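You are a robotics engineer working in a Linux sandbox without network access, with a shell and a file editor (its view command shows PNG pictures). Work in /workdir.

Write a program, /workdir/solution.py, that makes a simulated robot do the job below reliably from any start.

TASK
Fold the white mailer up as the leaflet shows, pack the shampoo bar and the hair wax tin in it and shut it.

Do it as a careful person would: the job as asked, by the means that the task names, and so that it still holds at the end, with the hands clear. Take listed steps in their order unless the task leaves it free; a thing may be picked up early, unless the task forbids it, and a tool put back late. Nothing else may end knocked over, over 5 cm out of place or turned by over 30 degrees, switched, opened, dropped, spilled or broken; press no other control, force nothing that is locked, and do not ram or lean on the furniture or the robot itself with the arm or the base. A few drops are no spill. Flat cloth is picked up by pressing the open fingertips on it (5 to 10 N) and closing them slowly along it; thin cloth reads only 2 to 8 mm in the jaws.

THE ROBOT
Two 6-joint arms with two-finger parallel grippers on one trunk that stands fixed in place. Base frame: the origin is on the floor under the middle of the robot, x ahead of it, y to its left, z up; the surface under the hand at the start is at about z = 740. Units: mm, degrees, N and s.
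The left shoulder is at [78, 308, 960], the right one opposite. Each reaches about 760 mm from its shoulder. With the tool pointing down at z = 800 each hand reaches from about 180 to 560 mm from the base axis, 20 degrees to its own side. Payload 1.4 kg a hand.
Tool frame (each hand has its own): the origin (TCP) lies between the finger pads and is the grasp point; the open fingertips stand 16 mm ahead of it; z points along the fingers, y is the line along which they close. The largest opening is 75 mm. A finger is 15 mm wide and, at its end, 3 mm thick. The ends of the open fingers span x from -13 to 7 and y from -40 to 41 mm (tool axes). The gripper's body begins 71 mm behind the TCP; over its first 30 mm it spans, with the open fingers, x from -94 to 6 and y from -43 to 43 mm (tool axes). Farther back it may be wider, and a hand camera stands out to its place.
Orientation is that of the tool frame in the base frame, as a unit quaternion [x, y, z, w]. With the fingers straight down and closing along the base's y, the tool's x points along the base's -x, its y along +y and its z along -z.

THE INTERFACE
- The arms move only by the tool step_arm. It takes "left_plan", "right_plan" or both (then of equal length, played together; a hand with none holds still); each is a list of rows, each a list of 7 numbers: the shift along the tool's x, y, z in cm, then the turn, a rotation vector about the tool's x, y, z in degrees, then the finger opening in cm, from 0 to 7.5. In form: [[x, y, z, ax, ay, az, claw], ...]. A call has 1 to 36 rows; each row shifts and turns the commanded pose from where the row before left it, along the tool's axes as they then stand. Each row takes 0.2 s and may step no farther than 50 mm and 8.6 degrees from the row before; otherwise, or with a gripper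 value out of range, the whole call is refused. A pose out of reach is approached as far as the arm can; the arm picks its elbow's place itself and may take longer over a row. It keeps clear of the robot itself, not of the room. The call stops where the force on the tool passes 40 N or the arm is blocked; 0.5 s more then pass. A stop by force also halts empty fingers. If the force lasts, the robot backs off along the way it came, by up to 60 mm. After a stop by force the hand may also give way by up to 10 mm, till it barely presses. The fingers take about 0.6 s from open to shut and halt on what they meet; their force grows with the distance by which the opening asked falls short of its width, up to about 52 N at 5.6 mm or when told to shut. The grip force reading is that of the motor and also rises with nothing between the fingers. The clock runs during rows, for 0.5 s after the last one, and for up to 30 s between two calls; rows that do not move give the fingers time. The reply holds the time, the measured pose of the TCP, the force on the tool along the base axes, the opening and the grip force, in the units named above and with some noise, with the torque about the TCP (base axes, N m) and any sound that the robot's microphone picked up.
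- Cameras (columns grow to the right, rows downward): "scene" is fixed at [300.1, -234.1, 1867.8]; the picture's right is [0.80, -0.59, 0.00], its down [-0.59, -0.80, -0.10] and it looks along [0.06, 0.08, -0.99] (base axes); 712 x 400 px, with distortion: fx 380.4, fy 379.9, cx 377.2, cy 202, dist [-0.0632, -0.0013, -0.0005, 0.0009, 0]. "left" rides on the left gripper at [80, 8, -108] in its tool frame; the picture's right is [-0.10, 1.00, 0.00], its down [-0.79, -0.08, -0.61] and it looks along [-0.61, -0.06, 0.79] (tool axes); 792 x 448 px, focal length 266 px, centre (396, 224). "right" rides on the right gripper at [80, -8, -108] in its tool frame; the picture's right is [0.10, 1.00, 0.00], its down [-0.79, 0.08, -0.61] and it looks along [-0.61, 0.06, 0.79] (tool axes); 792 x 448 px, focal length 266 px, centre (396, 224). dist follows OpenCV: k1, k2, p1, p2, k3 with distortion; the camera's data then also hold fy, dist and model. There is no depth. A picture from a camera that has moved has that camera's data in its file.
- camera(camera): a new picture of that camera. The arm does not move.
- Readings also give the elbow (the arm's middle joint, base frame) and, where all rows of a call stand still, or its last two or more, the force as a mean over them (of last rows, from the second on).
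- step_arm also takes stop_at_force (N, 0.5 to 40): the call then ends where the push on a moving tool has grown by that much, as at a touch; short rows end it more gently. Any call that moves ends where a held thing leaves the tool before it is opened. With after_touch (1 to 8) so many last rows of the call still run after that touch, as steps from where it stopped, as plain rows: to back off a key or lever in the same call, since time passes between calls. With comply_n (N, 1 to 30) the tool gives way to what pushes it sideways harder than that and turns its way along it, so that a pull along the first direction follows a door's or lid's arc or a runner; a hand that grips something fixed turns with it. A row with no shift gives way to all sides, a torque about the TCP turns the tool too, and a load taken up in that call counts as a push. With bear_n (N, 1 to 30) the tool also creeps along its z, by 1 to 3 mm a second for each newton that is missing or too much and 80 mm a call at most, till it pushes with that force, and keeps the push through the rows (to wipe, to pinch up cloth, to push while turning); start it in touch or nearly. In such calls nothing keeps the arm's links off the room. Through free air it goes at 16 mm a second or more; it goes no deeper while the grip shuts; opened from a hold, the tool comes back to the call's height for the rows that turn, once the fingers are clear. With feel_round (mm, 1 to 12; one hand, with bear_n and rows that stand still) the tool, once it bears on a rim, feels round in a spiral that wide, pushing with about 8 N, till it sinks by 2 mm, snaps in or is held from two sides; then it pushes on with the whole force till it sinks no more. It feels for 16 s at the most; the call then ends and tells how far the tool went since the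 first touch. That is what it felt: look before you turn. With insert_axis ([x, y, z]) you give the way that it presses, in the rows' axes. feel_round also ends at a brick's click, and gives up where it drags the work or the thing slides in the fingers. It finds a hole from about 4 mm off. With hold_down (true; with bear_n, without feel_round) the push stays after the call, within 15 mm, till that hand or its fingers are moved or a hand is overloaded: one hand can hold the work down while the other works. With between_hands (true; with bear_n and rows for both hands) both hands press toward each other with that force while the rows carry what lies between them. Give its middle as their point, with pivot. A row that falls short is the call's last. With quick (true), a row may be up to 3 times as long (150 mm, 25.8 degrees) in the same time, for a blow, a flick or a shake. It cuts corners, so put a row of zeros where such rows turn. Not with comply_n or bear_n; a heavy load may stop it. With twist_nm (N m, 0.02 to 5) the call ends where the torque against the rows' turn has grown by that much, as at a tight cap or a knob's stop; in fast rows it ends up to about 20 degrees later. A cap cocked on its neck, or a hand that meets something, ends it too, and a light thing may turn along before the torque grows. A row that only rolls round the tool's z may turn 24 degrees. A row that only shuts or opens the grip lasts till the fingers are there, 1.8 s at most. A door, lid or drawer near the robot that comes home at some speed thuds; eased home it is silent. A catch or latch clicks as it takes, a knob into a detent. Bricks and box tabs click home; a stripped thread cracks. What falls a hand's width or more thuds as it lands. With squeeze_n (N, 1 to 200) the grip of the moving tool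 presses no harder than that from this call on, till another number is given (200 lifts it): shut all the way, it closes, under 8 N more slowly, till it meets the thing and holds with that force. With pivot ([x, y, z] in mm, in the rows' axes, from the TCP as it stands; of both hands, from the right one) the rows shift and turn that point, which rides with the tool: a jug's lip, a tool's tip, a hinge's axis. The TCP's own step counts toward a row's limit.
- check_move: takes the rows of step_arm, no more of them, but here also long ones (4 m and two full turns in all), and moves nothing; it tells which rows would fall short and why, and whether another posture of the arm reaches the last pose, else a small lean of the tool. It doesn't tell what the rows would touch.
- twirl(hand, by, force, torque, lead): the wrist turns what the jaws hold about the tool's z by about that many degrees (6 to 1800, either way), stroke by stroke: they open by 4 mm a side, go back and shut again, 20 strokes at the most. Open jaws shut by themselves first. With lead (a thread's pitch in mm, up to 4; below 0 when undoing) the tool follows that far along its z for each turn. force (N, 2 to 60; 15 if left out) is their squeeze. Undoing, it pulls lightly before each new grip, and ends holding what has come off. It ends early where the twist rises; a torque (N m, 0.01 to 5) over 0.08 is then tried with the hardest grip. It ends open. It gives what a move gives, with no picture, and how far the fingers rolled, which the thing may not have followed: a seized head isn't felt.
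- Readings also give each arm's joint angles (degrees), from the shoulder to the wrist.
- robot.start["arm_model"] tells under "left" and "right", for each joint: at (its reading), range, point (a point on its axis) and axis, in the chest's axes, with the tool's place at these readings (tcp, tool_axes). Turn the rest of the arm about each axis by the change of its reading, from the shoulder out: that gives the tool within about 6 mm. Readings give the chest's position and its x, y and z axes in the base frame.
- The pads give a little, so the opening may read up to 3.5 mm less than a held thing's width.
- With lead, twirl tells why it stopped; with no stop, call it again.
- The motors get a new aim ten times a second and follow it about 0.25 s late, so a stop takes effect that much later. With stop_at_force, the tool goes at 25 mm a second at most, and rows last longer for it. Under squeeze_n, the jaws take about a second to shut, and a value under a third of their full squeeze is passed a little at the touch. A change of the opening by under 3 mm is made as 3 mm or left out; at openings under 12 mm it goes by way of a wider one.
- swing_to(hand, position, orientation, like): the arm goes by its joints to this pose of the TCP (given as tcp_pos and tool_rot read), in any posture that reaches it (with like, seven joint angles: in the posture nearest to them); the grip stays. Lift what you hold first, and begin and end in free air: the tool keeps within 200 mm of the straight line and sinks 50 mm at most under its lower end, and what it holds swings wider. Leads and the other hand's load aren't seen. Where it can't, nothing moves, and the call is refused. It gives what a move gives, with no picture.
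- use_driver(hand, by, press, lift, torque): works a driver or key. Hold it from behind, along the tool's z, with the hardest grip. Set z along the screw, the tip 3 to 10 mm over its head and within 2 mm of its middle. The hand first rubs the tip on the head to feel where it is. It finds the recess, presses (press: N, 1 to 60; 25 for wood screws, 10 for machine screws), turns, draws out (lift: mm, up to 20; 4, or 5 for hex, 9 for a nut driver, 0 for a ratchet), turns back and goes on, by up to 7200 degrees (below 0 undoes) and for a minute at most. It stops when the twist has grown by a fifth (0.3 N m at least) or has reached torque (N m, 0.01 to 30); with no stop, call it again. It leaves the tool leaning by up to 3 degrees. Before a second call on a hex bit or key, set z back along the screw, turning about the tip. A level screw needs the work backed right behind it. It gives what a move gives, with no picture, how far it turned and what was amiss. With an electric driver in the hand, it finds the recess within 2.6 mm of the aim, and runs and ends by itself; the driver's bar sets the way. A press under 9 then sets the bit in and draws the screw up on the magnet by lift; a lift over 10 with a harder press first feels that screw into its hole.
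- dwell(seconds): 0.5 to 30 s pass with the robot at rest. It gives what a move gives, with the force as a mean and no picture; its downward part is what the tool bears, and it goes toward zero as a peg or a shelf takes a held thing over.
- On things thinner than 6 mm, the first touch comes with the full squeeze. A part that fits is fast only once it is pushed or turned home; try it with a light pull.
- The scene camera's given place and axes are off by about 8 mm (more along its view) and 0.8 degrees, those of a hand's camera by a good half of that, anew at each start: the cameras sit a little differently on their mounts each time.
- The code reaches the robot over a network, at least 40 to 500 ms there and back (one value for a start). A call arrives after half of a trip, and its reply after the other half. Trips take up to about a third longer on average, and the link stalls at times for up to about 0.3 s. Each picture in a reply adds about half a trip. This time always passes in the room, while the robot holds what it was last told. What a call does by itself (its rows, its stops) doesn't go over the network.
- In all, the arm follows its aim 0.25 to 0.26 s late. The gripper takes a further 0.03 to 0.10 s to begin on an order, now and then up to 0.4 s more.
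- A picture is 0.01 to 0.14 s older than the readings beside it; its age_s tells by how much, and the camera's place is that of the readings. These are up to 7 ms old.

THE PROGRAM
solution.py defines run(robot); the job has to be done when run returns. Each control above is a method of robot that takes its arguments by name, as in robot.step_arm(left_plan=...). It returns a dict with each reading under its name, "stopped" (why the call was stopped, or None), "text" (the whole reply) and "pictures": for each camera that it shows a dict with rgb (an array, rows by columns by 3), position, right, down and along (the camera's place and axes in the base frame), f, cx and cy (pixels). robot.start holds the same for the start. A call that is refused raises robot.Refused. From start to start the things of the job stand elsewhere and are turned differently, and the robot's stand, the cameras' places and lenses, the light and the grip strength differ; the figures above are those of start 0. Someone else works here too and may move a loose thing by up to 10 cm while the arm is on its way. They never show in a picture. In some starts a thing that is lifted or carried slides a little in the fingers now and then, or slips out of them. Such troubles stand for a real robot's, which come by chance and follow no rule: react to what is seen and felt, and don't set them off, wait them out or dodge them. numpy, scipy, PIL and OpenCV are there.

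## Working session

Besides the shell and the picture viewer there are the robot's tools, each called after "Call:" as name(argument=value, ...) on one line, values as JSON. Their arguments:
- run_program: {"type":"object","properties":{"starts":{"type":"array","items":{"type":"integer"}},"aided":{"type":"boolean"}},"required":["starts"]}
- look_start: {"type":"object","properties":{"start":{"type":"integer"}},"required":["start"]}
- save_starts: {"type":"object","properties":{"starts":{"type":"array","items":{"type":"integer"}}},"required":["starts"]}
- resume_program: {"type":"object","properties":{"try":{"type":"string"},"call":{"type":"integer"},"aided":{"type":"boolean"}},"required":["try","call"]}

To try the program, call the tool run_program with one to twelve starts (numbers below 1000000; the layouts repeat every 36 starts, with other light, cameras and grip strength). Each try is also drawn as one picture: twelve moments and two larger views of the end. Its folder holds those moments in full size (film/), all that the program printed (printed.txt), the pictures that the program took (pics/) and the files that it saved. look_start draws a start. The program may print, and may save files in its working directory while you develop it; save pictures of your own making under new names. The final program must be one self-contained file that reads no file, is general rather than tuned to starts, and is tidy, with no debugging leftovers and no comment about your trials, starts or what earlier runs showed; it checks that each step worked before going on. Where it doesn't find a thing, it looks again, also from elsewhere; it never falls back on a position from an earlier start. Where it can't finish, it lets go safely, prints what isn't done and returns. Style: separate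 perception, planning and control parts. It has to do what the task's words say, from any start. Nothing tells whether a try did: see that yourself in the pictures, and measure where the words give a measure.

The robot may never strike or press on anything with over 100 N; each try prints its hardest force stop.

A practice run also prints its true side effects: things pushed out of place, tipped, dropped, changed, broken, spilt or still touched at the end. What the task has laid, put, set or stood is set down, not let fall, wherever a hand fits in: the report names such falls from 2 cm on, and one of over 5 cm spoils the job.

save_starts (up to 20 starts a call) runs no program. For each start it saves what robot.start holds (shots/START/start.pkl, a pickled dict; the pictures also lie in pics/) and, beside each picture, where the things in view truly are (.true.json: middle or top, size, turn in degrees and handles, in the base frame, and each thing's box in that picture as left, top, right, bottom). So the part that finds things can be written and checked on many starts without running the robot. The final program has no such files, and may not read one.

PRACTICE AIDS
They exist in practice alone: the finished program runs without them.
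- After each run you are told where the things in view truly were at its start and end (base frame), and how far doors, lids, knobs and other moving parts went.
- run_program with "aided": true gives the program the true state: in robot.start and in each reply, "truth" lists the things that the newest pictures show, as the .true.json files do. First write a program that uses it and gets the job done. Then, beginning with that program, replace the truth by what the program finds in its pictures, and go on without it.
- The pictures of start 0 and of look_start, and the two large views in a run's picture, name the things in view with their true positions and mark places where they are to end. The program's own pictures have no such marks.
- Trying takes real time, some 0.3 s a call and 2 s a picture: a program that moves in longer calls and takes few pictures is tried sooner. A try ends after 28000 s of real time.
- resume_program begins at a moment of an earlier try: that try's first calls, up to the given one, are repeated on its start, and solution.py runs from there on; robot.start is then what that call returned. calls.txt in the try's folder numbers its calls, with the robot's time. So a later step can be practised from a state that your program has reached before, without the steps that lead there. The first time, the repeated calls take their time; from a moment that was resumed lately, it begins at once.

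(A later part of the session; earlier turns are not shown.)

```bash
cd /workdir && ls && wc -l dev/*.py && cat mk.sh && cat tmp/plan.json
```

```text
__pycache__
dev
dry.sh
l.sh
lg.sh
lg2.sh
mk.sh
pics
runs
shots
solution.py
start0
tmp
   268 dev/a_geom.py
   438 dev/b_percept.py
   159 dev/b_survey.py
   198 dev/c_plan.py
   341 dev/d_control.py
    32 dev/dbg.py
    88 dev/dry.py
     0 dev/e0.py
    22 dev/e1.py
     7 dev/e10.py
    33 dev/e11.py
    28 dev/e2.py
    27 dev/e3.py
    15 dev/e4.py
     7 dev/e5.py
    16 dev/e6.py
     5 dev/e7.py
    16 dev/e8.py
     5 dev/e9.py
   592 dev/e_job.py
    56 dev/fit0.py
     1 dev/head.py
    47 dev/kin.py
    43 dev/lib0.py
    22 dev/mo.py
   123 dev/model.py
    18 dev/mont.py
    63 dev/srch.py
     2 dev/tail.py
    18 dev/viz.py
    99 dev/y_dev.py
    67 dev/z_dev.py
  2856 total
#!/bin/sh
cd /workdir; cat dev/head.py dev/a_geom.py dev/b_percept.py dev/b_survey.py dev/c_plan.py dev/d_control.py dev/e_job.py dev/dbg.py dev/y_dev.py dev/z_dev.py "$@" dev/tail.py > solution.py; python3 -m py_compile solution.py
{"troubles": 2, "minutes": 60}
```

```bash
cd /workdir && cat dev/a_geom.py dev/b_percept.py
```

```text
"""Folds a roll-end mailer from its flat blank, packs two things in it and shuts it, with two arms."""
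import contextlib
import copy
import re
from functools import partial

import cv2
import numpy as np
from scipy.spatial.transform import Rotation

HANDS = ('left', 'right')
CAMERAS = ('scene', *HANDS)
OTHER = {'left': 'right', 'right': 'left'}
SIDE = {'left': 1, 'right': -1}
X, Y, UP = np.eye(3)
TIP = np.array([3.0, 0.0, 16.0])


class Trouble(Exception):
    """Something did not go as planned."""


# ---------------------------------------------------------------- geometry

def unit(v):
    v = np.asarray(v, float)
    return v / np.linalg.norm(v)


def rotv(v):
    """Rotation matrix of a rotation vector (radians)."""
    x, y, z = v
    a = np.sqrt(x * x + y * y + z * z)
    if a < 1e-12:
        return np.eye(3)
    K = np.array([[0, -z, y], [z, 0, -x], [-y, x, 0]]) / a
    return np.eye(3) + np.sin(a) * K + (1 - np.cos(a)) * K @ K


def logr(R):
    """Rotation vector (radians) of a rotation matrix."""
    v = np.array([R[2, 1] - R[1, 2], R[0, 2] - R[2, 0], R[1, 0] - R[0, 1]]) / 2
    s, c = np.linalg.norm(v), (np.trace(R) - 1) / 2
    if c < -0.9:
        return Rotation.from_matrix(R).as_rotvec()
    return v * (np.arctan2(s, c) / s if s > 1e-9 else 1.0)


def turn(axis, degrees):
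    return rotv(unit(axis) * np.radians(degrees))


def frame(z, x):
    """Axes with z as given and x as near to the given one as can be."""
    z = unit(z)
    x = np.asarray(x, float)
    x = unit(x - z * (x @ z))
    return np.column_stack([x, np.cross(z, x), z])


def hom(R=None, t=None):
    T = np.eye(4)
    if R is not None:
        T[:3, :3] = R
    if t is not None:
        T[:3, 3] = t
    return T


def about(axis, degrees, point):
    """The turn about an axis through a point."""
    R = turn(axis, degrees)
    return hom(R, point - R @ point)


def inv(T):
    return hom(T[:3, :3].T, -T[:3, :3].T @ T[:3, 3])


def apply(T, points):
    return np.asarray(points, float) @ T[:3, :3].T + T[:3, 3]


def blend(A, B, u):
    """The pose at the fraction u of the way from A to B."""
    return hom(A[:3, :3] @ rotv(u * logr(A[:3, :3].T @ B[:3, :3])), A[:3, 3] + u * (B[:3, 3] - A[:3, 3]))


def apart(A, B):
    """Distance (mm) and angle (degrees) between two poses."""
    return np.linalg.norm(A[:3, 3] - B[:3, 3]), np.degrees(np.linalg.norm(logr(A[:3, :3].T @ B[:3, :3])))


def wrap(degrees):
    return (degrees + 180) % 360 - 180


def yaw_of(T):
    return np.degrees(np.arctan2(T[1, 0], T[0, 0]))


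def inside(outline, xy):
    """Which of the points lie in the polygon."""
    P = np.asarray(outline, float)
    Q = np.roll(P, -1, 0)
    x, y = xy[..., 0, None], xy[..., 1, None]
    dy = np.where(Q[:, 1] == P[:, 1], 1e-9, Q[:, 1] - P[:, 1])
    crossed = ((P[:, 1] > y) != (Q[:, 1] > y)) & (x < P[:, 0] + (y - P[:, 1]) * (Q[:, 0] - P[:, 0]) / dy)
    return crossed.sum(-1) % 2 == 1


# ---------------------------------------------------------------- the mailer
# Its frame: origin in the middle of the floor panel, x to its right, y toward the lid, z up.

CARD = 3.0
TABLE = 740.0


def level_pose(x, y, yaw):
    return hom(turn(UP, yaw), [x, y, TABLE])


def mirror(points):
    return [(-x, y) for x, y in points][::-1]


def arc(cx, cy, r, first, last, n=5):
    return [(cx + r * np.cos(a), cy + r * np.sin(a)) for a in np.radians(np.linspace(first, last, n))]


def panel_table():
    """name -> (parent, a point of its crease, direction away from the crease, outline), on the flat blank."""
    tuck = [(67.5, 212)] + arc(50.5, 248.7, 17, 0, 90)
    ear = [(80, 54.8), (124, 54.8), (127.3, 58), (127.3, 95.3), (103, 108.7), (80, 110.5)]
    table = {
        'floor': (None, (0, 0), (0, 1), [(83.2, -51.5), (83.2, 51.5), (-83.2, 51.5), (-83.2, -51.5)]),
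        'front': ('floor', (0, -51.5), (0, -1),
                  [(-80, -51.5), (-80, -112)] + arc(0, -112, 9.5, 180, 0) + [(80, -112), (80, -51.5)]),
        'back': ('floor', (0, 51.5), (0, 1), [(80, 51.5), (80, 112.5), (-80, 112.5), (-80, 51.5)]),
        'lid': ('back', (0, 112.5), (0, 1), [(72.1, 112.5), (72.1, 212), (-72.1, 212), (-72.1, 112.5)]),
        'tuck': ('lid', (0, 212), (0, 1), tuck + mirror(tuck)),
    }
    sides = {
        'outer': ('floor', 83.2, [(83.2, -53), (144.3, -53), (144.3, 53), (83.2, 53)]),
        'top': ('outer', 144.3, [(144.3, -49), (151.1, -49), (151.1, 49), (144.3, 49)]),
        'inner': ('top', 151.1, [(151.1, -49), (209.8, -46), (209.8, 46), (151.1, 49)]),
        'backear': ('back', 80, ear),
        'frontear': ('front', 80, [(x, -y) for x, y in ear][::-1]),
        'wing': ('lid', 72.1, [(72.1, 114.5), (85, 117.8), (97, 124.5), (110, 137.5), (123.5, 156),
                               (123.5, 187.5), (72.1, 204)]),
    }
    for tag, s in (('R', 1), ('L', -1)):
        for name, (parent, x, outline) in sides.items():
            table[name + tag] = (parent + tag if parent in sides else parent, (s * x, 0), (s, 0),
                                 outline if s > 0 else mirror(outline))
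    return table


PANELS = panel_table()
NAMES = list(PANELS)
FOLDS = NAMES[1:]


def panel_poses(angles):
    """Pose of each panel in the mailer's frame, for crease angles in degrees."""
    poses = {'floor': np.eye(4)}
    for name in FOLDS:
        parent, point, out, _ = PANELS[name]
        R = turn((out[1], -out[0], 0), angles.get(name, 0))
        c = np.array([*point, 0.0])
        poses[name] = poses[parent] @ hom(R, c - R @ c)
    return poses


def carried_by(name):
    """The panel and all that hang on it."""
    return [name] + [m for child in FOLDS if PANELS[child][0] == name for m in carried_by(child)]


# ---------------------------------------------------------------- the arms

def slab(x0, x1, y0, y1, z):
    return [(x, y, z) for x in (x0, x1) for y in (y0, y1)]


def hand_hulls(hand, opening):
    """Corners of convex pieces that make up a hand, in its tool frame."""
    cuts = [slab(-1, 7, 0, 1.6, 16), slab(-21, 7, 0, 6, -10), slab(-40, 7, 0, 16, -32),
            slab(-62, 7, 0, 23, -47), slab(-90, 7, 0, 23, -53), slab(-90, 7, 0, 23, -70)]
    hulls = [(np.array(a + b) + [0, opening / 2, 0]) * [1, s, 1] for s in (1, -1) for a, b in zip(cuts, cuts[1:])]
    hulls.append(np.array(slab(-94, 7, -43, 43, -62) + slab(-94, 7, -43, 43, -95)))
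    hulls.append(np.array([(x, y, z) for x, y in arc(-44, 0, 33, 0, 315, 8) for z in (-95, -200)]))
    y = 8 if hand == 'left' else -8
    hulls.append(np.array(slab(-15, 80, y - 7, y + 7, -112) + slab(-15, 80, y - 7, y + 7, -128)))
    hulls.append(np.array(slab(72, 104, y - 15, y + 15, -102) + slab(72, 104, y - 15, y + 15, -134)))
    return [h.astype(float) for h in hulls]


def camera_mount(hand):
    s = 1 if hand == 'left' else -1
    return hom(frame([-0.6092, -0.0596 * s, 0.7908], [-0.0974 * s, 0.9952, 0]), [79.8, 7.8 * s, -108.2])


class Chain:
    """Kinematics of one arm; angles in radians, without the joint that does not move."""
    MOVING = [0, 1, 3, 4, 5, 6]
    STRETCHED = np.radians(22)

    def __init__(self, start, hand):
        model = start['arm_model'][hand]
        chest = np.array(start['chest position'], float)
        self.at = np.radians(model['at'])[self.MOVING]
        self.limits = np.radians(model['range'])[self.MOVING]
        self.limits[2, 0] = self.STRETCHED
        self.points = np.array(model['point'])[self.MOVING] + chest
        self.axes = np.array([unit(a) for a in np.array(model['axis'])[self.MOVING]])
        x, _, z = model['tool_axes']
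        self.tool = hom(frame(z, x), np.array(model['tcp']) + chest)

    def links(self, q):
        """Pose of the tool, and a point and the direction of each joint's axis."""
        R, t = np.eye(3), np.zeros(3)
        points, axes = np.empty((6, 3)), np.empty((6, 3))
        for i in range(6):
            points[i], axes[i] = R @ self.points[i] + t, R @ self.axes[i]
            R = R @ rotv(self.axes[i] * (q[i] - self.at[i]))
            t = points[i] - R @ self.points[i]
        return hom(R, t) @ self.tool, points, axes

    def forward(self, q):
        return self.links(q)[0]

    def jacobian(self, q):
        T, points, axes = self.links(q)
        return np.vstack([np.cross(axes, T[:3, 3] - points).T, axes.T])

    def solve(self, goal, q, steps=40):
        """Joint angles for a pose, from a guess, and what is left of the error (mm)."""
        for _ in range(steps):
            T, points, axes = self.links(q)
            e = np.r_[goal[:3, 3] - T[:3, 3], 200 * logr(goal[:3, :3] @ T[:3, :3].T)]
            if e @ e < 0.01:
                break
            J = np.vstack([np.cross(axes, T[:3, 3] - points).T, 200 * axes.T])
            dq = np.linalg.solve(J.T @ J + 25 * np.eye(6), J.T @ e)
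            q = np.clip(q + dq * min(1, 0.3 / np.abs(dq).max()), *self.limits.T)
        return q, np.linalg.norm(e)

    def rods(self, q):
        """Wrist and forearm as rods with round ends: both ends and the radius."""
        _, points, axes = self.links(q)
        motor = points[4] + 15 * axes[4]
        return [(points[4], motor + 10 * axes[4], 36), (motor, points[3], 32), (points[3], points[2], 36)]

    def margin(self, q):
        """Degrees that are left to the nearest joint limit."""
        return np.degrees(min((q - self.limits[:, 0]).min(), (self.limits[:, 1] - q).min()))


class Reading:
    """What a reply tells about one arm."""

    def __init__(self, reply, hand):
        self.pose = hom(Rotation.from_quat(reply[hand + '_tool_rot']).as_matrix(), reply[hand + '_tcp_pos'])
        self.q = np.radians(reply[hand + '_joint angles'])[Chain.MOVING]
        self.opening = float(reply[hand + '_gripper_width'])
        self.force = np.array(reply[hand + '_force'], float)


# ---------------------------------------------------------------- perception

def ramp(value, none, full):
    """Goes from 0 to 1 between two values."""
    return np.clip((value - none) / (full - none), 0, 1)


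class View:
    """One picture, with its lens and the arms' readings at that time. Colours are kept as logarithms."""

    def __init__(self, name, picture, readings):
        self.name, self.readings = name, readings
        self.nominal = hom(frame(picture['along'], picture['right']), picture['position'])
        self.f = np.array([picture['f'], picture.get('fy', picture['f'])], float)
        self.c = np.array([picture['cx'], picture['cy']], float) - 0.5
        self.dist = picture.get('dist')
        self.rgb = cv2.GaussianBlur(np.asarray(picture['rgb'], np.float32), (0, 0), 0.7)
        red, green, blue = np.log(self.rgb + 4).transpose(2, 0, 1)
        self.shade, self.cool, self.green = (green + blue) / 2, blue - red, green - (red + blue) / 2

    def wood_tint(self):
        """The tint of the table, which is the warmest of the large things in view."""
        wood = np.abs(self.cool - np.percentile(self.cool, 8) - 0.03) < 0.07
        return np.median(self.cool[wood]), np.median(self.green[wood])

    def balance(self, tint):
        """Counts the colours from those of the table."""
        self.cool, self.green = self.cool - tint[0], self.green - tint[1]
        wood = np.abs(self.cool) < 0.08
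        self.shade = self.shade - (np.median(self.shade[wood]) if wood.mean() > 0.05 else np.median(self.shade) - 0.1)

    def pixels(self, points):
        """Pixels of points that are given in the camera's frame."""
        xy = points[..., :2] / np.maximum(points[..., 2:], 1.0)
        if self.dist is not None:
            k1, k2, p1, p2, k3 = self.dist
            x, y = xy[..., 0], xy[..., 1]
            r2 = np.minimum(x * x + y * y, 2.5)
            s = 1 + r2 * (k1 + r2 * (k2 + r2 * k3))
            xy = np.stack([x * s + 2 * p1 * x * y + p2 * (r2 + 2 * x * x),
                           y * s + p1 * (r2 + 2 * y * y) + 2 * p2 * x * y], -1)
        return xy * self.f + self.c

    def within(self, uv, margin=3):
        h, w = self.shade.shape
        u, v = uv[..., 0], uv[..., 1]
        return (u > margin) & (u < w - 1 - margin) & (v > margin) & (v < h - 1 - margin)

    @staticmethod
    def sample(image, uv):
        grid = np.clip(uv, -1e4, 1e4).astype(np.float32).reshape(-1, uv.shape[-2], 2)
        values = cv2.remap(image, grid[..., 0], grid[..., 1], cv2.INTER_LINEAR, borderMode=cv2.BORDER_REPLICATE)
        return values.reshape(uv.shape[:-1] + image.shape[2:])


def find_fingertip(view, uv, up):
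    """Pixel of the end of a dark finger that points along 'up' and is expected at uv, or None."""
    side = np.array([-up[1], up[0]])
    a, b = np.arange(-40, 28, 0.25), np.arange(-30, 30.1, 0.25)
    grey = view.sample(view.rgb.max(2), uv + a[:, None, None] * up + b[None, :, None] * side)
    dark = np.percentile(grey[a < -26], 8)
    if np.percentile(grey[a > 14], 10) < 1.6 * dark + 10:
        return None
    labels = cv2.connectedComponents((grey < (dark + np.percentile(grey[a > 0], 35)) / 2).astype(np.uint8))[1]
    root = labels[np.searchsorted(a, -30)]
    if not root.any():
        return None
    finger = labels == np.bincount(root[root > 0]).argmax()
    width = finger.sum(1) * 0.25
    end = np.nonzero(width > 1.5)[0].max()
    if a[end] > 24 or end < 40 or width[end - 16] > 14:
        return None
    last = finger[end - 10:end - 2]
    return uv + a[end] * up + (last * b).sum() / last.sum() * side


def edge_samples(step=5.0):
    """Points along the panels' borders: place, outward direction, panel, and the panel across a crease or -1."""
    rows = []
    for name, (parent, _, _, outline) in PANELS.items():
        corners = np.array(outline, float)
        joined = [m for m in NAMES if m == parent or PANELS[m][0] == name]
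        for a, b in zip(corners, np.roll(corners, -1, 0)):
            d = unit(b - a)
            out = np.array([d[1], -d[0]])
            n = max(1, round(np.linalg.norm(b - a) / step))
            for u in (np.arange(n) + 0.5) / n:
                p = a + u * (b - a)
                across = [NAMES.index(m) for m in joined if inside(PANELS[m][3], p + 0.5 * out)]
                rows.append([*p, 0, *out, 0, NAMES.index(name), across[0] if across else -1])
    rows = np.array(rows)
    return rows[:, :3], rows[:, 3:6], rows[:, 6].astype(int), rows[:, 7].astype(int)


EDGE_AT, EDGE_OUT, EDGE_PANEL, EDGE_ACROSS = edge_samples()
MOVES_WITH = np.array([[m in carried_by(f) for f in FOLDS] for m in NAMES])


def first_panel(poses, eye, points, skip):
    """For rays from the eye through the points: where each first meets a panel (1 at the point), else inf."""
    nearest = np.full(len(points), np.inf)
    for i, name in enumerate(NAMES):
        back = inv(poses[i])
        e, d = apply(back, eye), (points - eye) @ back[:3, :3].T
        t = (np.copysign(CARD / 2, e[2]) - e[2]) / np.where(np.abs(d[:, 2]) < 1e-9, 1e-9, d[:, 2])
        hit = (t > 0) & (skip != i) & inside(PANELS[name][3], e[:2] + t[:, None] * d[:, :2])
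        nearest = np.where(hit, np.minimum(nearest, t), nearest)
    return nearest

< truncated lines 379-409 >
        free = first_panel(poses, eye, world[k] - np.minimum(1, 3 / np.linalg.norm(lean, axis=1))[:, None] * lean, own)
        beyond = first_panel(poses, eye, world[k] + 1.5 * lean, own)
        seen = free > 1 - 2.0 / distance[k]
        core = cut[k] & (-(out[k] * ray[k]).sum(1) * CARD * view.f[0] / distance[k] > 1.2)
        clear = np.isinf(beyond)
        level = np.abs(beyond - 1) * distance[k] < 2.0
        use = seen & (clear | ((beyond > 1) & ~level))
        k = k[use]
        self.index, self.panel = k, EDGE_PANEL[k]
        self.world, self.local, self.uv, self.n = world[k], seen_at[k], uv[k], n[k]
        self.core, self.facing = core[use], normal[k, 2]

    def evidence(self, view, reach):
        """Offsets across the edges (px), and how much each looks like the border of white card."""
        s = np.arange(-reach - 3, reach + 3.1, 0.5)
        line = self.uv[:, None] + s[None, :, None] * self.n[:, None]
        shade, cool = view.sample(view.shade, line), view.sample(view.cool, line)
        darker, warmer = (c[:, 4:-8] - c[:, 8:-4] for c in (shade, cool))
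        within = [(c[:, :-12] + c[:, 2:-10]) / 2 for c in (shade, cool)]
        white = np.interp(self.facing, [-0.4, 0.2], [0.0, 0.17])[:, None]
        card = ramp(within[0], -1.25, -0.95) * ramp(within[1], white - 0.09, white) * ramp(within[1], 0.55, 0.42)
        darker = np.where(darker > 0, darker, np.where(self.core[:, None], 0, 0.6 * darker))
        return s[6:-6], card * np.hypot(darker, 1.3 * np.maximum(warmer, 0)) * view.within(line[:, 6:-6], 1)

    def peaks(self, view, reach):
        """As evidence, but only where it is strongest along the line, and from 0 to 1."""
        s, strength = self.evidence(view, reach)
        peak = np.zeros(strength.shape, bool)
        peak[:, 1:-1] = (strength[:, 1:-1] >= strength[:, :-2]) & (strength[:, 1:-1] > strength[:, 2:])
        return s, strength, peak * ramp(strength, 0.035, 0.2)

    def match(self, view, reach):
        """For each edge point: the offset of the edge in the picture (px), and whether there is one."""
        s, strength, peaks = self.peaks(view, reach)
        score = peaks * np.exp(-0.5 * (s / (0.7 * reach)) ** 2)
        i, k = np.arange(len(score)), np.clip(score.argmax(1), 1, len(s) - 2)
        a, b, c = strength[i, k - 1], strength[i, k], strength[i, k + 1]
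        return s[k] + 0.5 * np.clip(0.5 * (a - c) / np.minimum(a - 2 * b + c, -1e-6), -1, 1), peaks[i, k] > 0.1

    def search(self, view, moves, directions, now):
        """The deviation, in units of its spread, that puts most edge points on edges; 'moves' turns it into px."""
        spread = np.linalg.norm(moves, axis=1)
        s, _, peaks = self.peaks(view, int(np.clip(3 * np.percentile(spread, 97), 6, 60)))
        rows, best = np.arange(len(peaks)), now
        for blur in [b for b in (12, 6, 3) if b < 1.5 * np.median(spread)] + [1.5]:
            gain = cv2.GaussianBlur(cv2.dilate(np.sqrt(peaks).astype(np.float32), np.ones((1, int(blur) * 2 + 1))), (0, 1), blur)
            gain[:, [0, -1]] = 0
            for u in [*directions, *directions]:
                along = moves @ u
                n = int(min(7 * np.abs(along).max() / blur, 60))
                tried = best + np.linspace(-3.5, 3.5, 2 * n + 1)[:, None] * u * (n > 0)
                k = np.clip(np.round(2 * ((tried - now) @ moves.T - s[0])), 0, len(s) - 1).astype(int)
                best = tried[(gain[rows, k].sum(1) - 0.5 * (tried ** 2).sum(1)).argmax()]
        return best


class Fit:
    """For each edge point that should be in view: its panel, and whether it was found."""

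    def __init__(self, panels=(), found=()):
        self.panels, self.found = np.array(panels, int), np.array(found, bool)

    def __add__(self, other):
        return Fit(np.r_[self.panels, other.panels], np.r_[self.found, other.found])

    def of(self, panel):
        """The part that tells about one crease."""
        moved = np.isin(self.panels, [NAMES.index(name) for name in carried_by(panel)])
        return Fit(self.panels[moved], self.found[moved])

    def score(self):
        return self.found.sum() - 1.3 * (~self.found).sum()

    def confirms(self, share):
        return len(self.found) >= 10 and self.found.mean() >= share

    def denies(self, share):
        return len(self.found) >= 10 and self.found.mean() < share


class Belief:
    """Joint estimate of the arms' and cameras' errors, the mailer's pose and its crease angles."""
    ARM = np.r_[np.radians([0.5, 0.5, 0.7, 2.5, 2.0, 3.0] + [0.4] * 6 + [0.7] * 4), 8, 8, 3,
                np.radians([0.45] * 3), 3, 3, 6]
    SCENE = np.r_[np.radians([0.8] * 3), 8, 8, 16]
    WANDER = np.r_[np.radians([0.04] * 3 + [0.1] * 3), 0.3, 0.3, 0.3]
    JITTER = np.r_[np.radians([0.15] * 3), 0.6, 0.6, 0.6]
    PART = {'left': slice(0, 25), 'right': slice(25, 50), 'scene': slice(50, 56)}
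    BOX, ANGLES = slice(56, 62), slice(62, 62 + len(FOLDS))
    TIP_CORNER = np.array([6.0, 0.8, 15.0])

    def __init__(self, chains):
        self.chains = chains
        box = np.r_[1, 1, 0.5, 0.001, 0.001, 0.01]
        self.P = np.diag(np.r_[self.ARM, self.ARM, self.SCENE, box, [0.1] * len(FOLDS)] ** 2)
        self.x = np.zeros(len(self.P))
        self.x[self.BOX][2] = TABLE + CARD / 2

    def tool(self, hand, pose, q, x=None):
        """Where a hand truly is when it reads this pose and these joint angles."""
        e, chain = (self.x if x is None else x)[self.PART[hand]], self.chains[hand]
        T, points, axes = chain.links(q)
        dq = e[:6] + e[6:12] * (q - np.radians([0, 45, 90, 45, 90, 0]))
        dq[1:5] += e[12:16] * np.cross(axes, T[:3, 3] - points)[1:5, 2] / 300
        return hom(t=e[16:19]) @ chain.forward(q + dq) @ inv(T) @ pose

    def reading_for(self, hand, goal, q):
        """The pose that a hand has to read to be truly at the goal, its joint angles, and the shortfall."""
        pose = goal
        for _ in range(3):
            q, short = self.chains[hand].solve(pose, q)
            pose = inv(self.tool(hand, np.eye(4), q)) @ goal
        q, short = self.chains[hand].solve(pose, q)
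        return pose, q, short

    def mount(self, name, x):
        e = x[self.PART[name]][-6:]
        return hom(rotv(e[:3]), e[3:])

    def camera(self, view, x=None):
        x = self.x if x is None else x
        if view.name == 'scene':
            return view.nominal @ self.mount('scene', x)
        reading = view.readings[view.name]
        return self.tool(view.name, reading.pose, reading.q, x) @ camera_mount(view.name) @ self.mount(view.name, x)

    def box(self, x=None):
        b = (self.x if x is None else x)[self.BOX]
        return hom(rotv([b[3], b[4], 0]) @ rotv([0, 0, b[5]]), b[:3])

    def angles(self, x=None):
        return dict(zip(FOLDS, (self.x if x is None else x)[self.ANGLES]))

    def copy(self):
        twin = copy.copy(self)
        twin.x, twin.P = self.x.copy(), self.P.copy()
        return twin

    def frame(self):
        """The mailer's frame, with z counted from the table."""
        x, y, _, _, _, yaw = self.x[self.BOX]
        return level_pose(x, y, np.degrees(yaw))

    def loosen(self, sigma, sigma_yaw, sigma_angles=0.0):
        i = np.r_[self.BOX.start + np.array([0, 1, 5]), self.ANGLES]
        self.P[i, i] += np.r_[sigma, sigma, np.radians(sigma_yaw), [sigma_angles] * len(FOLDS)] ** 2
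        return self

    def move_box(self, pose, sigma, sigma_yaw):
        self.x[self.BOX.start + np.array([0, 1, 5])] = pose[0, 3], pose[1, 3], np.radians(yaw_of(pose))
        return self.loosen(sigma, sigma_yaw)

    def expect(self, sigma, **angles):
        for name, value in angles.items():
            i = self.ANGLES.start + FOLDS.index(name)
            self.P[i, :] = self.P[:, i] = 0
            self.x[i], self.P[i, i] = value, sigma ** 2
        return self

    def wander(self, hand):
        """Allows for an arm's errors not being quite the same in each posture."""
        i = self.PART[hand].start + np.r_[0:6, 16:19]
        self.P[i, i] += self.WANDER ** 2

    def correct(self, J, residual, sigma):
        gain = self.P @ J.T @ np.linalg.inv(J @ self.P @ J.T + sigma ** 2 * np.eye(len(J)))
        self.x = self.x + gain @ residual
        self.P = self.P - gain @ J @ self.P
        self.P = (self.P + self.P.T) / 2

    def derivative(self, function, part):
        """Numeric derivative of a function of the state, for one part of the state."""
        at = function(self.x)
        J = np.zeros((len(at), len(self.x)))
        for i in range(part.start, part.stop):
            x = self.x.copy()
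            x[i] += 1e-4
            J[:, i] = (function(x) - at) / 1e-4
        return at, J

    def see_fingertips(self, view):
        """Ties a hand's camera to its open fingertips; tells whether both were found."""
        hand = view.name
        tips = np.array([(self.TIP_CORNER + [0, view.readings[hand].opening / 2, 0]) * [1, s, 1] for s in (-1, 1)])

        def project(x, points=tips):
            return view.pixels(apply(inv(camera_mount(hand) @ self.mount(hand, x)), points)).ravel()

        ends, roots = project(self.x).reshape(2, 2), project(self.x, tips - [0, 0, 16]).reshape(2, 2)
        found = [find_fingertip(view, e, unit(e - r)) for e, r in zip(ends, roots)]
        if found[0] is None or found[1] is None:
            return False
        at, J = self.derivative(project, self.PART[hand])
        residual = np.concatenate(found) - at
        if residual @ np.linalg.solve(J @ self.P @ J.T + np.eye(4), residual) > 25:
            return False
        self.correct(J, residual, 0.5)
        return True

    def robot_depth(self, view, camera):
        """For each pixel the distance of the nearest piece of a hand or forearm, with some room round it."""
        depth = np.full(view.shade.shape, 1e6, np.float32)
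        pieces = []
        for hand, reading in view.readings.items():
            T = inv(camera) @ self.tool(hand, reading.pose, reading.q)
            hulls = hand_hulls(hand, reading.opening)
            pieces += [apply(T, h) for h in (hulls[:-2] if hand == view.name else hulls)]
            if hand != view.name:
                joints = apply(inv(camera), self.chains[hand].links(reading.q)[1])
                ball = 45 * np.array([[1, 0, 0], [0, 1, 0], [0.7, 0.7, 0], [0.7, -0.7, 0]])
                ball = np.vstack([ball, -ball])
                pieces += [np.vstack([a + ball, b + ball]) for a, b in zip(joints[1:], joints[2:])]
        for piece in sorted(pieces, key=lambda p: -np.linalg.norm(p, axis=1).min()):
            ahead = piece[piece[:, 2] > 15]
            if len(ahead) > 2:
                hull = cv2.convexHull(np.clip(view.pixels(ahead), -5e3, 5e3).astype(np.int32))
                cv2.fillConvexPoly(depth, hull, float(np.linalg.norm(piece, axis=1).min()))
        return cv2.erode(depth, np.ones((9, 9), np.uint8))

    def edge_jacobians(self, view, camera, edges, x):
        """How the edge points move across their edges with the camera's pose and with the mailer's state."""
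        g = np.stack([((view.pixels(edges.local + 0.1 * d) - edges.uv) * edges.n).sum(1) * 10 for d in np.eye(3)], 1)
        by_camera = -np.hstack([np.cross(edges.local, g), g])
        g = g @ camera[:3, :3].T
        by_state = np.zeros((len(g), len(x)))
        by_state[:, self.BOX] = np.hstack([g, np.cross(edges.world - x[self.BOX][:3], g)])
        for j, name in enumerate(FOLDS):
            _, point, out, _ = PANELS[name]
            T = edges.poses[j + 1]
            swing = np.cross(T[:3, :3] @ [out[1], -out[0], 0], edges.world - apply(T, [*point, 0]))
            by_state[:, self.ANGLES.start + j] = np.radians((swing * g).sum(1)) * MOVES_WITH[edges.panel, j]
        return by_camera, by_state

    def see_mailer(self, view, searches=2):
        """Fits the mailer's edges in a picture, and learns from that if enough of them are found."""
        n = len(self.x)
        base = self.camera(view)

        def shift(x):
            D = inv(base) @ self.camera(view, x)
            return np.r_[logr(D[:3, :3]), D[:3, 3]]

        link = self.derivative(shift, self.PART[view.name])[1]
        root = np.diag(np.r_[np.zeros(n), self.JITTER])
        root[:n, :n] = np.linalg.cholesky(self.P)
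        loose = np.vstack([root[self.ANGLES], root[self.BOX][[0, 1, 5]]])
        deviation = np.zeros(n + 6)
        for reach in [0] * searches + [4, 3, 3]:
            z = np.r_[self.x, np.zeros(6)] + root @ deviation
            camera = self.camera(view, z[:n]) @ hom(rotv(z[n:n + 3]), z[n + 3:])
            edges = Outline(view, camera, self.box(z[:n]), self.angles(z[:n]), self.robot_depth(view, camera))
            if len(edges.index) < 12:
                return Fit()
            by_camera, by_state = self.edge_jacobians(view, camera, edges, z[:n])
            moves = np.hstack([by_state + by_camera @ link, by_camera]) @ root
            if not reach:
                directions = [*np.linalg.svd(moves, full_matrices=False)[2][:10], *map(unit, loose)]
                deviation = edges.search(view, moves, directions, deviation)
                continue
            offset, found = edges.match(view, reach)
            step = np.zeros(n + 6)
            for scale in (2.0, 1.4, 1.0, 0.8, 0.7):
                w = found / (1 + ((offset - moves @ step) / scale) ** 2) ** 2
                information = np.eye(n + 6) + (moves * w[:, None]).T @ moves
                step = np.linalg.solve(information, (moves * w[:, None]).T @ offset - deviation)
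            deviation = deviation + step
        fit = Fit(edges.panel, found & (np.abs(offset - moves @ step) < 1.5))
        if fit.confirms(0.55):
            self.x = self.x + (root @ deviation)[:n]
            self.P = (root @ np.linalg.solve(information, root.T))[:n, :n]
            self.P = (self.P + self.P.T) / 2
        return fit

    def see(self, views, searches=2):
        return sum((self.see_mailer(view, searches) for view in views), Fit())

    def take_best(self, views, guesses, enough=2.0):
        """Becomes the guess that fits the views best, or the first that fits well enough."""
        best = None
        for guess in guesses:
            fit = guess.see(views, 3)
            if best is None or fit.score() > best.score():
                best, self.x, self.P = fit, guess.x, guess.P
            if best.confirms(enough):
                break
        return best

    def otherwise_bent(self, panel):
        """Guesses for a crease that is not as it was thought to be."""
        return (self.copy().expect(7, **{panel: angle}) for angle in range(0, 131, 16))

    def elsewhere(self):
        """Guesses for a mailer that is not where it was thought to be, the nearest first."""
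        yield self.copy().loosen(10, 4, 3)
        for yaw in (0, 25, -25):
            for x, y in [(0, 0)] + arc(0, 0, 70, 0, 300, 6):
                yield self.copy().move_box(self.frame() @ hom(turn(UP, yaw), [x, y, 0]), 25, 8).loosen(0, 0, 2)
```

```bash
cd /workdir && cat dev/b_survey.py dev/c_plan.py
```

```text
class Sight:
    """A view together with where its camera is thought to be."""

    def __init__(self, view, belief):
        self.view, self.camera = view, belief.camera(view)
        self.hidden = belief.robot_depth(view, self.camera)
        for name, pose in panel_poses(belief.angles()).items():
            corners = apply(belief.box() @ pose, [(x, y, 0) for x, y in PANELS[name][3]])
            local = apply(inv(self.camera), np.maximum(corners, [-np.inf, -np.inf, TABLE + 15]))
            if corners[:, 2].max() > TABLE + 25 and local[:, 2].min() > 15:
                cv2.fillPoly(self.hidden, [np.clip(view.pixels(local), -5e3, 5e3).astype(np.int32)], 0)

    def project(self, points):
        """Pixels of points, and whether the camera has them in plain view."""
        local = apply(inv(self.camera), points)
        uv = self.view.pixels(local)
        free = self.view.sample(self.hidden, uv) > np.linalg.norm(local, axis=-1)
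        return uv, free & self.view.within(uv) & (local[..., 2] > 25) & (np.abs(local[..., :2]).max(-1) < 1.6 * local[..., 2])


class TableMap:
    """What a camera shows of the plane of the table, as seen from above."""
    STEP = 6.0
    XS, YS = np.arange(60, 900, STEP), np.arange(-720, 720, STEP)

    def __init__(self, sight):
        self.grid = np.stack(np.meshgrid(self.XS, self.YS, [TABLE], indexing='ij'), -1)[:, :, 0]
        uv, self.seen = sight.project(self.grid)
        cool, shade = (sight.view.sample(image, uv) for image in (sight.view.cool, sight.view.shade))
        grey = np.clip((cool - 0.06) / 0.12, 0, 1)
        self.wood = (self.seen * (1 - grey)).astype(np.float32)
        self.card = (self.seen * grey * np.clip((shade + 0.35) / 0.35, 0, 1)).astype(np.float32)

    @classmethod
    def blank(cls, yaw, size=48):
        """The flat blank as a stencil, with the middle of its floor panel in the middle."""
        stencil = np.zeros((2 * size + 1, 2 * size + 1), np.uint8)
        for *_, outline in PANELS.values():
            corners = np.array(outline) @ turn(UP, yaw)[:2, :2].T / cls.STEP + size
            cv2.fillPoly(stencil, [np.round(16 * corners[:, ::-1]).astype(np.int32)], 1, shift=4)
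        return stencil

    def find_blank(self):
        """How well the flat blank fits at best (up to 2), and its x, y and yaw there."""
        within = 2 * self.card - self.seen.astype(np.float32)
        fits = []
        for yaw in range(0, 360, 4):
            stencil = self.blank(yaw)
            core = cv2.erode(stencil, np.ones((3, 3), np.uint8))
            ring = cv2.dilate(stencil, np.ones((7, 7), np.uint8)) - stencil
            score = sum(cv2.filter2D(image, -1, part.astype(np.float32) / part.sum(), borderType=cv2.BORDER_CONSTANT)
                        for image, part in ((within, core), (self.wood - self.card, ring)))
            i, j = np.unravel_index(score.argmax(), score.shape)
            fits.append((score[i, j], self.XS[i], self.YS[j], yaw))
        return max(fits)


def free_table(table_map, box):
    """From where to where, along x, the middle of the table is free but for the flat blank."""
    grid = table_map.grid
    local = apply(inv(box), grid)[..., :2]
    blank = np.any([inside(outline, local) for *_, outline in PANELS.values()], 0)
    counted = (np.abs(grid[..., 1]) < 400) & (cv2.dilate(blank.astype(np.uint8), np.ones((7, 7), np.uint8)) == 0)
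    wood, card, seen = (share * counted for share in (table_map.wood, table_map.card, table_map.seen))
    table = (wood.sum(1) > 0.6 * seen.sum(1)) & (seen.sum(1) > 10)
    white = cv2.erode((card > 0.6 * seen).astype(np.uint8), np.ones((1, 7), np.uint8))
    xs = TableMap.XS
    return xs[np.argmax(table)], xs[(white.any(1) & (xs > 520)) | (xs > 800)][0]


class Thing:
    """A thing to be packed, known by its size and by its coats: a colour and the faces that have it."""
    WIDTH = 52.0

    def __init__(self, name, length, height, coats):
        self.name, self.length, self.height, self.coats = name, length, height, coats
        self.circular = length == self.WIDTH
        self.yaws = [0] if self.circular else range(0, 360, 15)
        self.headings = range(0, 360, 30 if self.circular else 180)

    def blobs(self, sight, ground):
        """The places on the table, or on another level, where the first coat's colour is seen, the largest first."""
        xs, ys = np.arange(170, 720, 3.0), np.arange(-660, 660, 3.0)
        grid = np.stack(np.meshgrid(xs, ys, [ground + self.height], indexing='ij'), -1)[:, :, 0]
        uv, seen = sight.project(grid)
        mask = (sight.view.sample(self.coats[0][0](sight.view), uv) > 0.5) & seen
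        mask = cv2.morphologyEx(mask.astype(np.uint8), cv2.MORPH_CLOSE, np.ones((5, 5), np.uint8))
        _, _, stats, middles = cv2.connectedComponentsWithStats(mask)
        found = [(area, xs[0] + 3 * i, ys[0] + 3 * j) for area, (j, i) in zip(stats[1:, 4], middles[1:]) if 30 < area < 900]
        return [place for _, *place in sorted(found, reverse=True)[:3]]

    def overlap(self, sight, pose, window, colours, free):
        """How well the coats at this pose cover their colours in a window of the picture (0 to 1)."""
        eye, to_camera = apply(inv(pose), sight.camera[:3, 3]), inv(sight.camera) @ pose
        both, either = 0.0, 1.0
        for (_, faces), colour in zip(self.coats, colours):
            drawn = np.zeros(colour.shape, np.uint8)
            for corners, normal in faces:
                if (eye - corners[0]) @ normal > 0:
                    uv = window(sight.view.pixels(apply(to_camera, corners)))
                    cv2.fillConvexPoly(drawn, np.round(16 * uv).astype(np.int32), 1, shift=4)
            shared = (drawn * colour).sum()
            both += shared
            either += colour.sum() + np.count_nonzero(drawn & free) - shared + 0.3 * np.count_nonzero(drawn > free)
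        return both / either

    def fit(self, sight, place, ground):
        """The best overlap near a place, and x, y and yaw for it."""
        around = np.array([[*place, ground + self.height / 2]]) + 70 * np.array([X, -X, Y, -Y, X + Y, X - Y, Y - X, -X - Y]) * 0.8
        uv = sight.project(around)[0]
        corner, scale = uv.min(0), np.ptp(uv, axis=0) / 120
        grid = corner + scale * np.mgrid[:120, :120][::-1].transpose(1, 2, 0)
        free = (sight.view.within(grid) & (sight.view.sample(sight.hidden, grid) > 1e5)).astype(np.uint8)
        colours = [cv2.morphologyEx(sight.view.sample(tint(sight.view), grid), cv2.MORPH_CLOSE, np.ones((7, 7))) * free
                   for tint, _ in self.coats]

        def score(guess):
            pose = hom(turn(UP, guess[2]), [*guess[:2], ground])
            return self.overlap(sight, pose, lambda uv: (uv - corner) / scale, colours, free)

        def climb(guess, steps):
            best = score(guess)
            for step in steps:
                moves = step * np.vstack([np.eye(3), -np.eye(3)]) * [1, 1, 0 if self.circular else 1.5]
                while (better := max((score(guess + m), tuple(guess + m)) for m in moves))[0] > best:
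                    best, guess = better[0], np.array(better[1])
            return best, tuple(guess)

        starts = [np.array([*(place - turn(UP, yaw)[:2, 1] * aside), yaw]) for yaw in self.yaws for aside in (0, 14)]
        starts = sorted((climb(guess, [6]) for guess in sorted(starts, key=score)[-10:]), reverse=True)[:3]
        return max(climb(np.array(guess), [3, 1.5, 0.7]) for _, guess in starts)

    def find(self, sight, ground=TABLE):
        """How well the thing fits at best in a view (0 to 1), and its x, y and yaw there."""
        return max([self.fit(sight, np.array(place), ground) for place in self.blobs(sight, ground)] + [(0.0, (0, 0, 0))])


def bar_coats(length=39.0, width=26.0, height=20.0, band=15.0):
    """The bar's carton is green on its sides and in a band on its top; the rest of the top is brown."""
    corners = np.array([(length, -width, 0), (length, width, 0), (-length, width, 0), (-length, -width, 0)])
    sides = [(np.array([a, b, b + height * UP, a + height * UP]), a + b) for a, b in zip(corners, np.roll(corners, -1, 0))]

    def top(first, last):
        return np.array([(length, first, height), (length, last, height), (-length, last, height), (-length, first, height)]), UP

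    return [(lambda view: ramp(view.green, 0.15, 0.45), [*sides, top(width - band, width)]),
            (lambda view: ramp(view.cool, -0.05, -0.1) * ramp(view.green, 0.15, 0.08), [top(-width, width - band)])]


def tin_coats(radius=23.5, height=18.0):
    """The tin has a blue label on its lid."""
    label = np.array([(x, y, height) for x, y in arc(0, 0, radius, 0, 340, 18)])
    return [(lambda view: ramp(view.cool, 0.25, 0.45) * ramp(view.green, -0.03, 0.03), [(label, UP)])]


BAR = Thing('shampoo bar', 78.0, 20.0, bar_coats())
TIN = Thing('hair wax tin', 52.0, 18.0, tin_coats())

# ---------------------------------------------------------------- planning
# Aims are made in the mailer's frame, with z counted from the table.

class Aim:
    """Where a hand is to be, how wide, and the load that it is to put on what it touches (N, N mm at the TCP)."""

    def __init__(self, pose, opening, load=None):
        self.pose, self.opening = pose, opening
        self.load = np.zeros(6) if load is None else load

    def toward(self, other, u):
        return Aim(blend(self.pose, other.pose, u), self.opening + u * (other.opening - self.opening),
                   self.load + u * (other.load - self.load))

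    def shifted(self, by):
        return Aim(hom(t=by) @ self.pose, self.opening, self.load)

    def backed(self, distance):
        """Drawn back along the fingers, without load."""
        return Aim(self.pose @ hom(t=[0, 0, -distance]), self.opening)

    def opened(self, opening):
        return Aim(self.pose, opening, self.load)

    def pushing(self, force, tip=TIP):
        return Aim(self.pose, self.opening, np.r_[force, np.cross(self.pose[:3, :3] @ tip, force)])

    def within(self, T):
        """This aim, given in the frame T, in the frame that T is given in."""
        return Aim(T @ self.pose, self.opening, (self.load.reshape(2, 3) @ T[:3, :3].T).ravel())


def tip_at(R, point, opening=0.0, tip=TIP):
    """The aim that puts a point of the hand, turned by R, at a place."""
    return Aim(hom(R, np.asarray(point, float) - R @ np.asarray(tip, float)), opening)


def leaning(toward, degrees):
    """Direction of fingers that point down and lean with their tips toward a level direction."""
    a = np.radians(degrees)
    return unit([*toward[:2], 0]) * np.sin(a) - UP * np.cos(a)


def hand_axes(toward, degrees, camera):
    """Tool axes for fingers that lean with their tips toward a level direction, the camera on the given side."""
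    return frame(leaning(toward, degrees), camera)


def from_side(out, lean, swing=0.0, roll=0.0):
    """Tool axes for a hand that leans out to a side with its camera below, then swung toward the lid and rolled."""
    return turn(UP, out[0] * swing) @ hand_axes(-out, lean, out) @ turn(UP, out[0] * roll)


def over_lid(near):
    """The way by which a hand comes over the raised lid from behind it, with its camera toward 'near'."""
    return [tip_at(hand_axes(-near, 40, near), 20 * near + [0, y, 238]) for y in (140, 70, 0)]


def finger_tip(R, opening, side):
    """The end of the finger that lies toward a side, in the tool frame."""
    return TIP + [0, np.copysign(opening / 2, R[:, 1] @ side), 0]


def on_panel(name, point, angles):
    """Where a point of the flat blank (z from the card's middle) comes to lie, with z from the table."""
    return apply(panel_poses(angles)[name], point) + UP * CARD / 2


def panel_axes(name, angles):
    """The directions away from a panel's crease and out of its inner face."""
    R = panel_poses(angles)[name][:3, :3]
    return R @ [*PANELS[name][2], 0], R[:, 2]


class Stroke:
    """The way of a fingertip that pushes a panel round its crease from outside."""
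    STANDOFF = 3.0

    def __init__(self, panel, radius, offset, axes, angles, yielding=lambda angle: {}):
        """The tip is 'radius' from the crease and 'offset' along it. For each angle 'axes' gives the tool's
        axes and 'yielding' the angles of other creases that give way."""
        self.panel, self.radius, self.axes, self.angles, self.yielding = panel, radius, axes, dict(angles), yielding
        _, point, out, _ = PANELS[panel]
        self.hinge = np.array([*point, 0.0]) + offset * np.abs([out[1], out[0], 0])
        self.point = self.hinge + radius * np.array([*out, 0]) - UP * self.STANDOFF

    def state(self, angle):
        return {**self.angles, **self.yielding(angle), self.panel: angle}

    def aim(self, angle, moment=0.0):
        state = self.state(angle)
        aim = tip_at(self.axes(angle), on_panel(self.panel, self.point, state))
        return aim.pushing(panel_axes(self.panel, state)[1] * moment / self.radius)

    def aims(self, first, last, first_moment=0.0, last_moment=0.0):
        n = int(abs(last - first) / 8) + 2
        return [self.aim(*v) for v in np.linspace([first, first_moment], [last, last_moment], n)[1:]]

    def angle_at(self, tip, near):
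        """The panel's angle, somewhere near the given one, when the fingertip is at this place."""
        out, normal = panel_axes(self.panel, self.state(near))
        arm = tip - on_panel(self.panel, self.hinge, self.state(near))
        return near + np.degrees(np.arctan2(arm @ normal, arm @ out) + self.STANDOFF / self.radius)


def outward(chain, point):
    """The level direction and the distance from an arm's base to a point."""
    way = np.array([*(np.asarray(point)[:2] - chain.points[0, :2]), 0])
    return unit(way), np.linalg.norm(way)


def from_above(chain, point, opening=0.0, lean=0.0, tilt=0.0, spin=0.0):
    """An easy aim for a point of the base frame: the farther and higher, the more the fingers lean outward."""
    out, far = outward(chain, point)
    R = hand_axes(out, np.clip((far - 400) / 5 + (point[2] - TABLE) / 10 + lean, -12, 38), -out)
    return tip_at(turn(out, tilt) @ R @ turn(UP, spin), point, opening)


def overlook(chain, hand, target, short, height, lean=0.0, tilt=0.0, spin=0.0):
    """An aim from which a hand's camera sees a place on the table."""
    out, far = outward(chain, target)
    point = chain.points[0] * [1, 1, 0] + out * np.clip(far - short, 290, 490) + (TABLE + height) * UP
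    return from_above(chain, point, 75, lean, SIDE[hand] * tilt, SIDE[hand] * spin)


def room_for(chain, hand, poses):
    """For poses that follow one another: the degrees left to a joint's end, or 0 where it can't be."""
    out = outward(chain, poses[0][:3, 3])[0]
    q = np.radians([0, 30, 90, 60, 90, 0])
    q[0] = np.arctan2(out[1], out[0]) * np.sign(chain.axes[0, 2])
    q[5] = np.clip(-logr(chain.forward(q)[:3, :3].T @ poses[0][:3, :3])[2], *chain.limits[5])
    body, rooms = np.vstack(hand_hulls(hand, 0)[-3:]), []
    for pose in poses:
        q, short = chain.solve(pose, q)
        x, _, z = apply(pose, body).T
        rooms.append(0 if short > 1 or ((x < 195) & (z < 960)).any() else chain.margin(q))
    return np.array(rooms)


BLANK_MIDDLE = np.array([0.0, 50.0, 0.0])
PRESS_POINTS = np.array([(s * x, y, CARD) for s in (1, -1) for x, y in
                         [(180, 0), (115, 0), (100, 82), (100, -80), (40, -82), (95, 165), (35, 238), (35, 160)]])


def blank_between(now, goal, u):
    """The mailer's frame part way to a goal, turning about the middle of the blank."""
    return blend(now @ hom(t=BLANK_MIDDLE), goal @ hom(t=BLANK_MIDDLE), u) @ hom(t=-BLANK_MIDDLE)


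def plan_drag(chains, now, goal, near_edge):
    """The frames through which two fingertips can slide the flat blank toward a goal, and each hand's track."""
    frames = [blank_between(now, goal, u) for u in np.linspace(0, 1, 11)]
    tracks = np.stack([apply(T, PRESS_POINTS) for T in frames], 1)
    rooms, arms = {}, {}
    for hand, chain in chains.items():
        rooms[hand] = np.array([room_for(chain, hand, [from_above(chain, p).pose for p in track]) for track in tracks])
        rooms[hand] *= tracks[..., 0] > near_edge + 25
        out = np.array([[outward(chain, p)[0] for p in track] for track in tracks])
        arms[hand] = tracks[:, :, None] + out[:, :, None] * np.array([-200, -150, -100, -50, 0, 45, 90])[:, None]
    options = []
    for i, j in np.ndindex(len(tracks), len(tracks)):
        gap = np.linalg.norm(arms['left'][i][:, :, None] - arms['right'][j][:, None], axis=-1).min((1, 2))
        span = np.linalg.norm(PRESS_POINTS[i] - PRESS_POINTS[j])
        room = np.minimum(rooms['left'][i], rooms['right'][j])
        n = np.cumprod((room > 9) & (gap > 130) & (tracks[i, :, 1] - tracks[j, :, 1] > 90) & (span > 180)).sum()
        options.append((n + min(room[:n].min(), 25) / 100 + min(span, 320) / 1000 if n else 0, n, i, j))
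    _, n, i, j = max(options)
    if n < 2:
        raise Trouble('the blank is out of reach')
    return frames[:n], {'left': tracks[i, :n], 'right': tracks[j, :n]}


def grip_at(place, heading, lean, tilt=0.0, ground=TABLE):
    """The grip across a thing that lies on the table, with the fingers leaning toward a heading (degrees)."""
    along = turn(UP, heading)[:, 0]
    return tip_at(turn(along, tilt) @ hand_axes(along, lean, -along), [*place[:2], ground + 5], 75)


def aside(hand, lean, tilt):
    """The grip at a spot out of the way, where a thing can be set down with this lean of the fingers."""
    return grip_at((min(480, 460 + 4 * lean), SIDE[hand] * 460), 0, lean, tilt)


def plan_grip(chain, hand, thing, place, leans):
    """The heading, lean and tilt that leave the arm most room at a thing, or None."""
    options = []
    for heading in place[2] + np.array(thing.headings):
        if abs(wrap(heading)) > 135:
            continue
        for lean in leans:
            for tilt in (0, 8, -8):
                grip = grip_at(place, heading, lean, tilt)
                room = room_for(chain, hand, [grip.backed(55).pose, grip.pose, grip.shifted(25 * UP).pose]).min()
                if room > 6:
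                    options.append((min(room, 25) - abs(tilt) - abs(lean - 20) / 10 - abs(wrap(heading)) / 90, heading, lean, tilt))
                    break
    return max(options)[1:] if options else None
```

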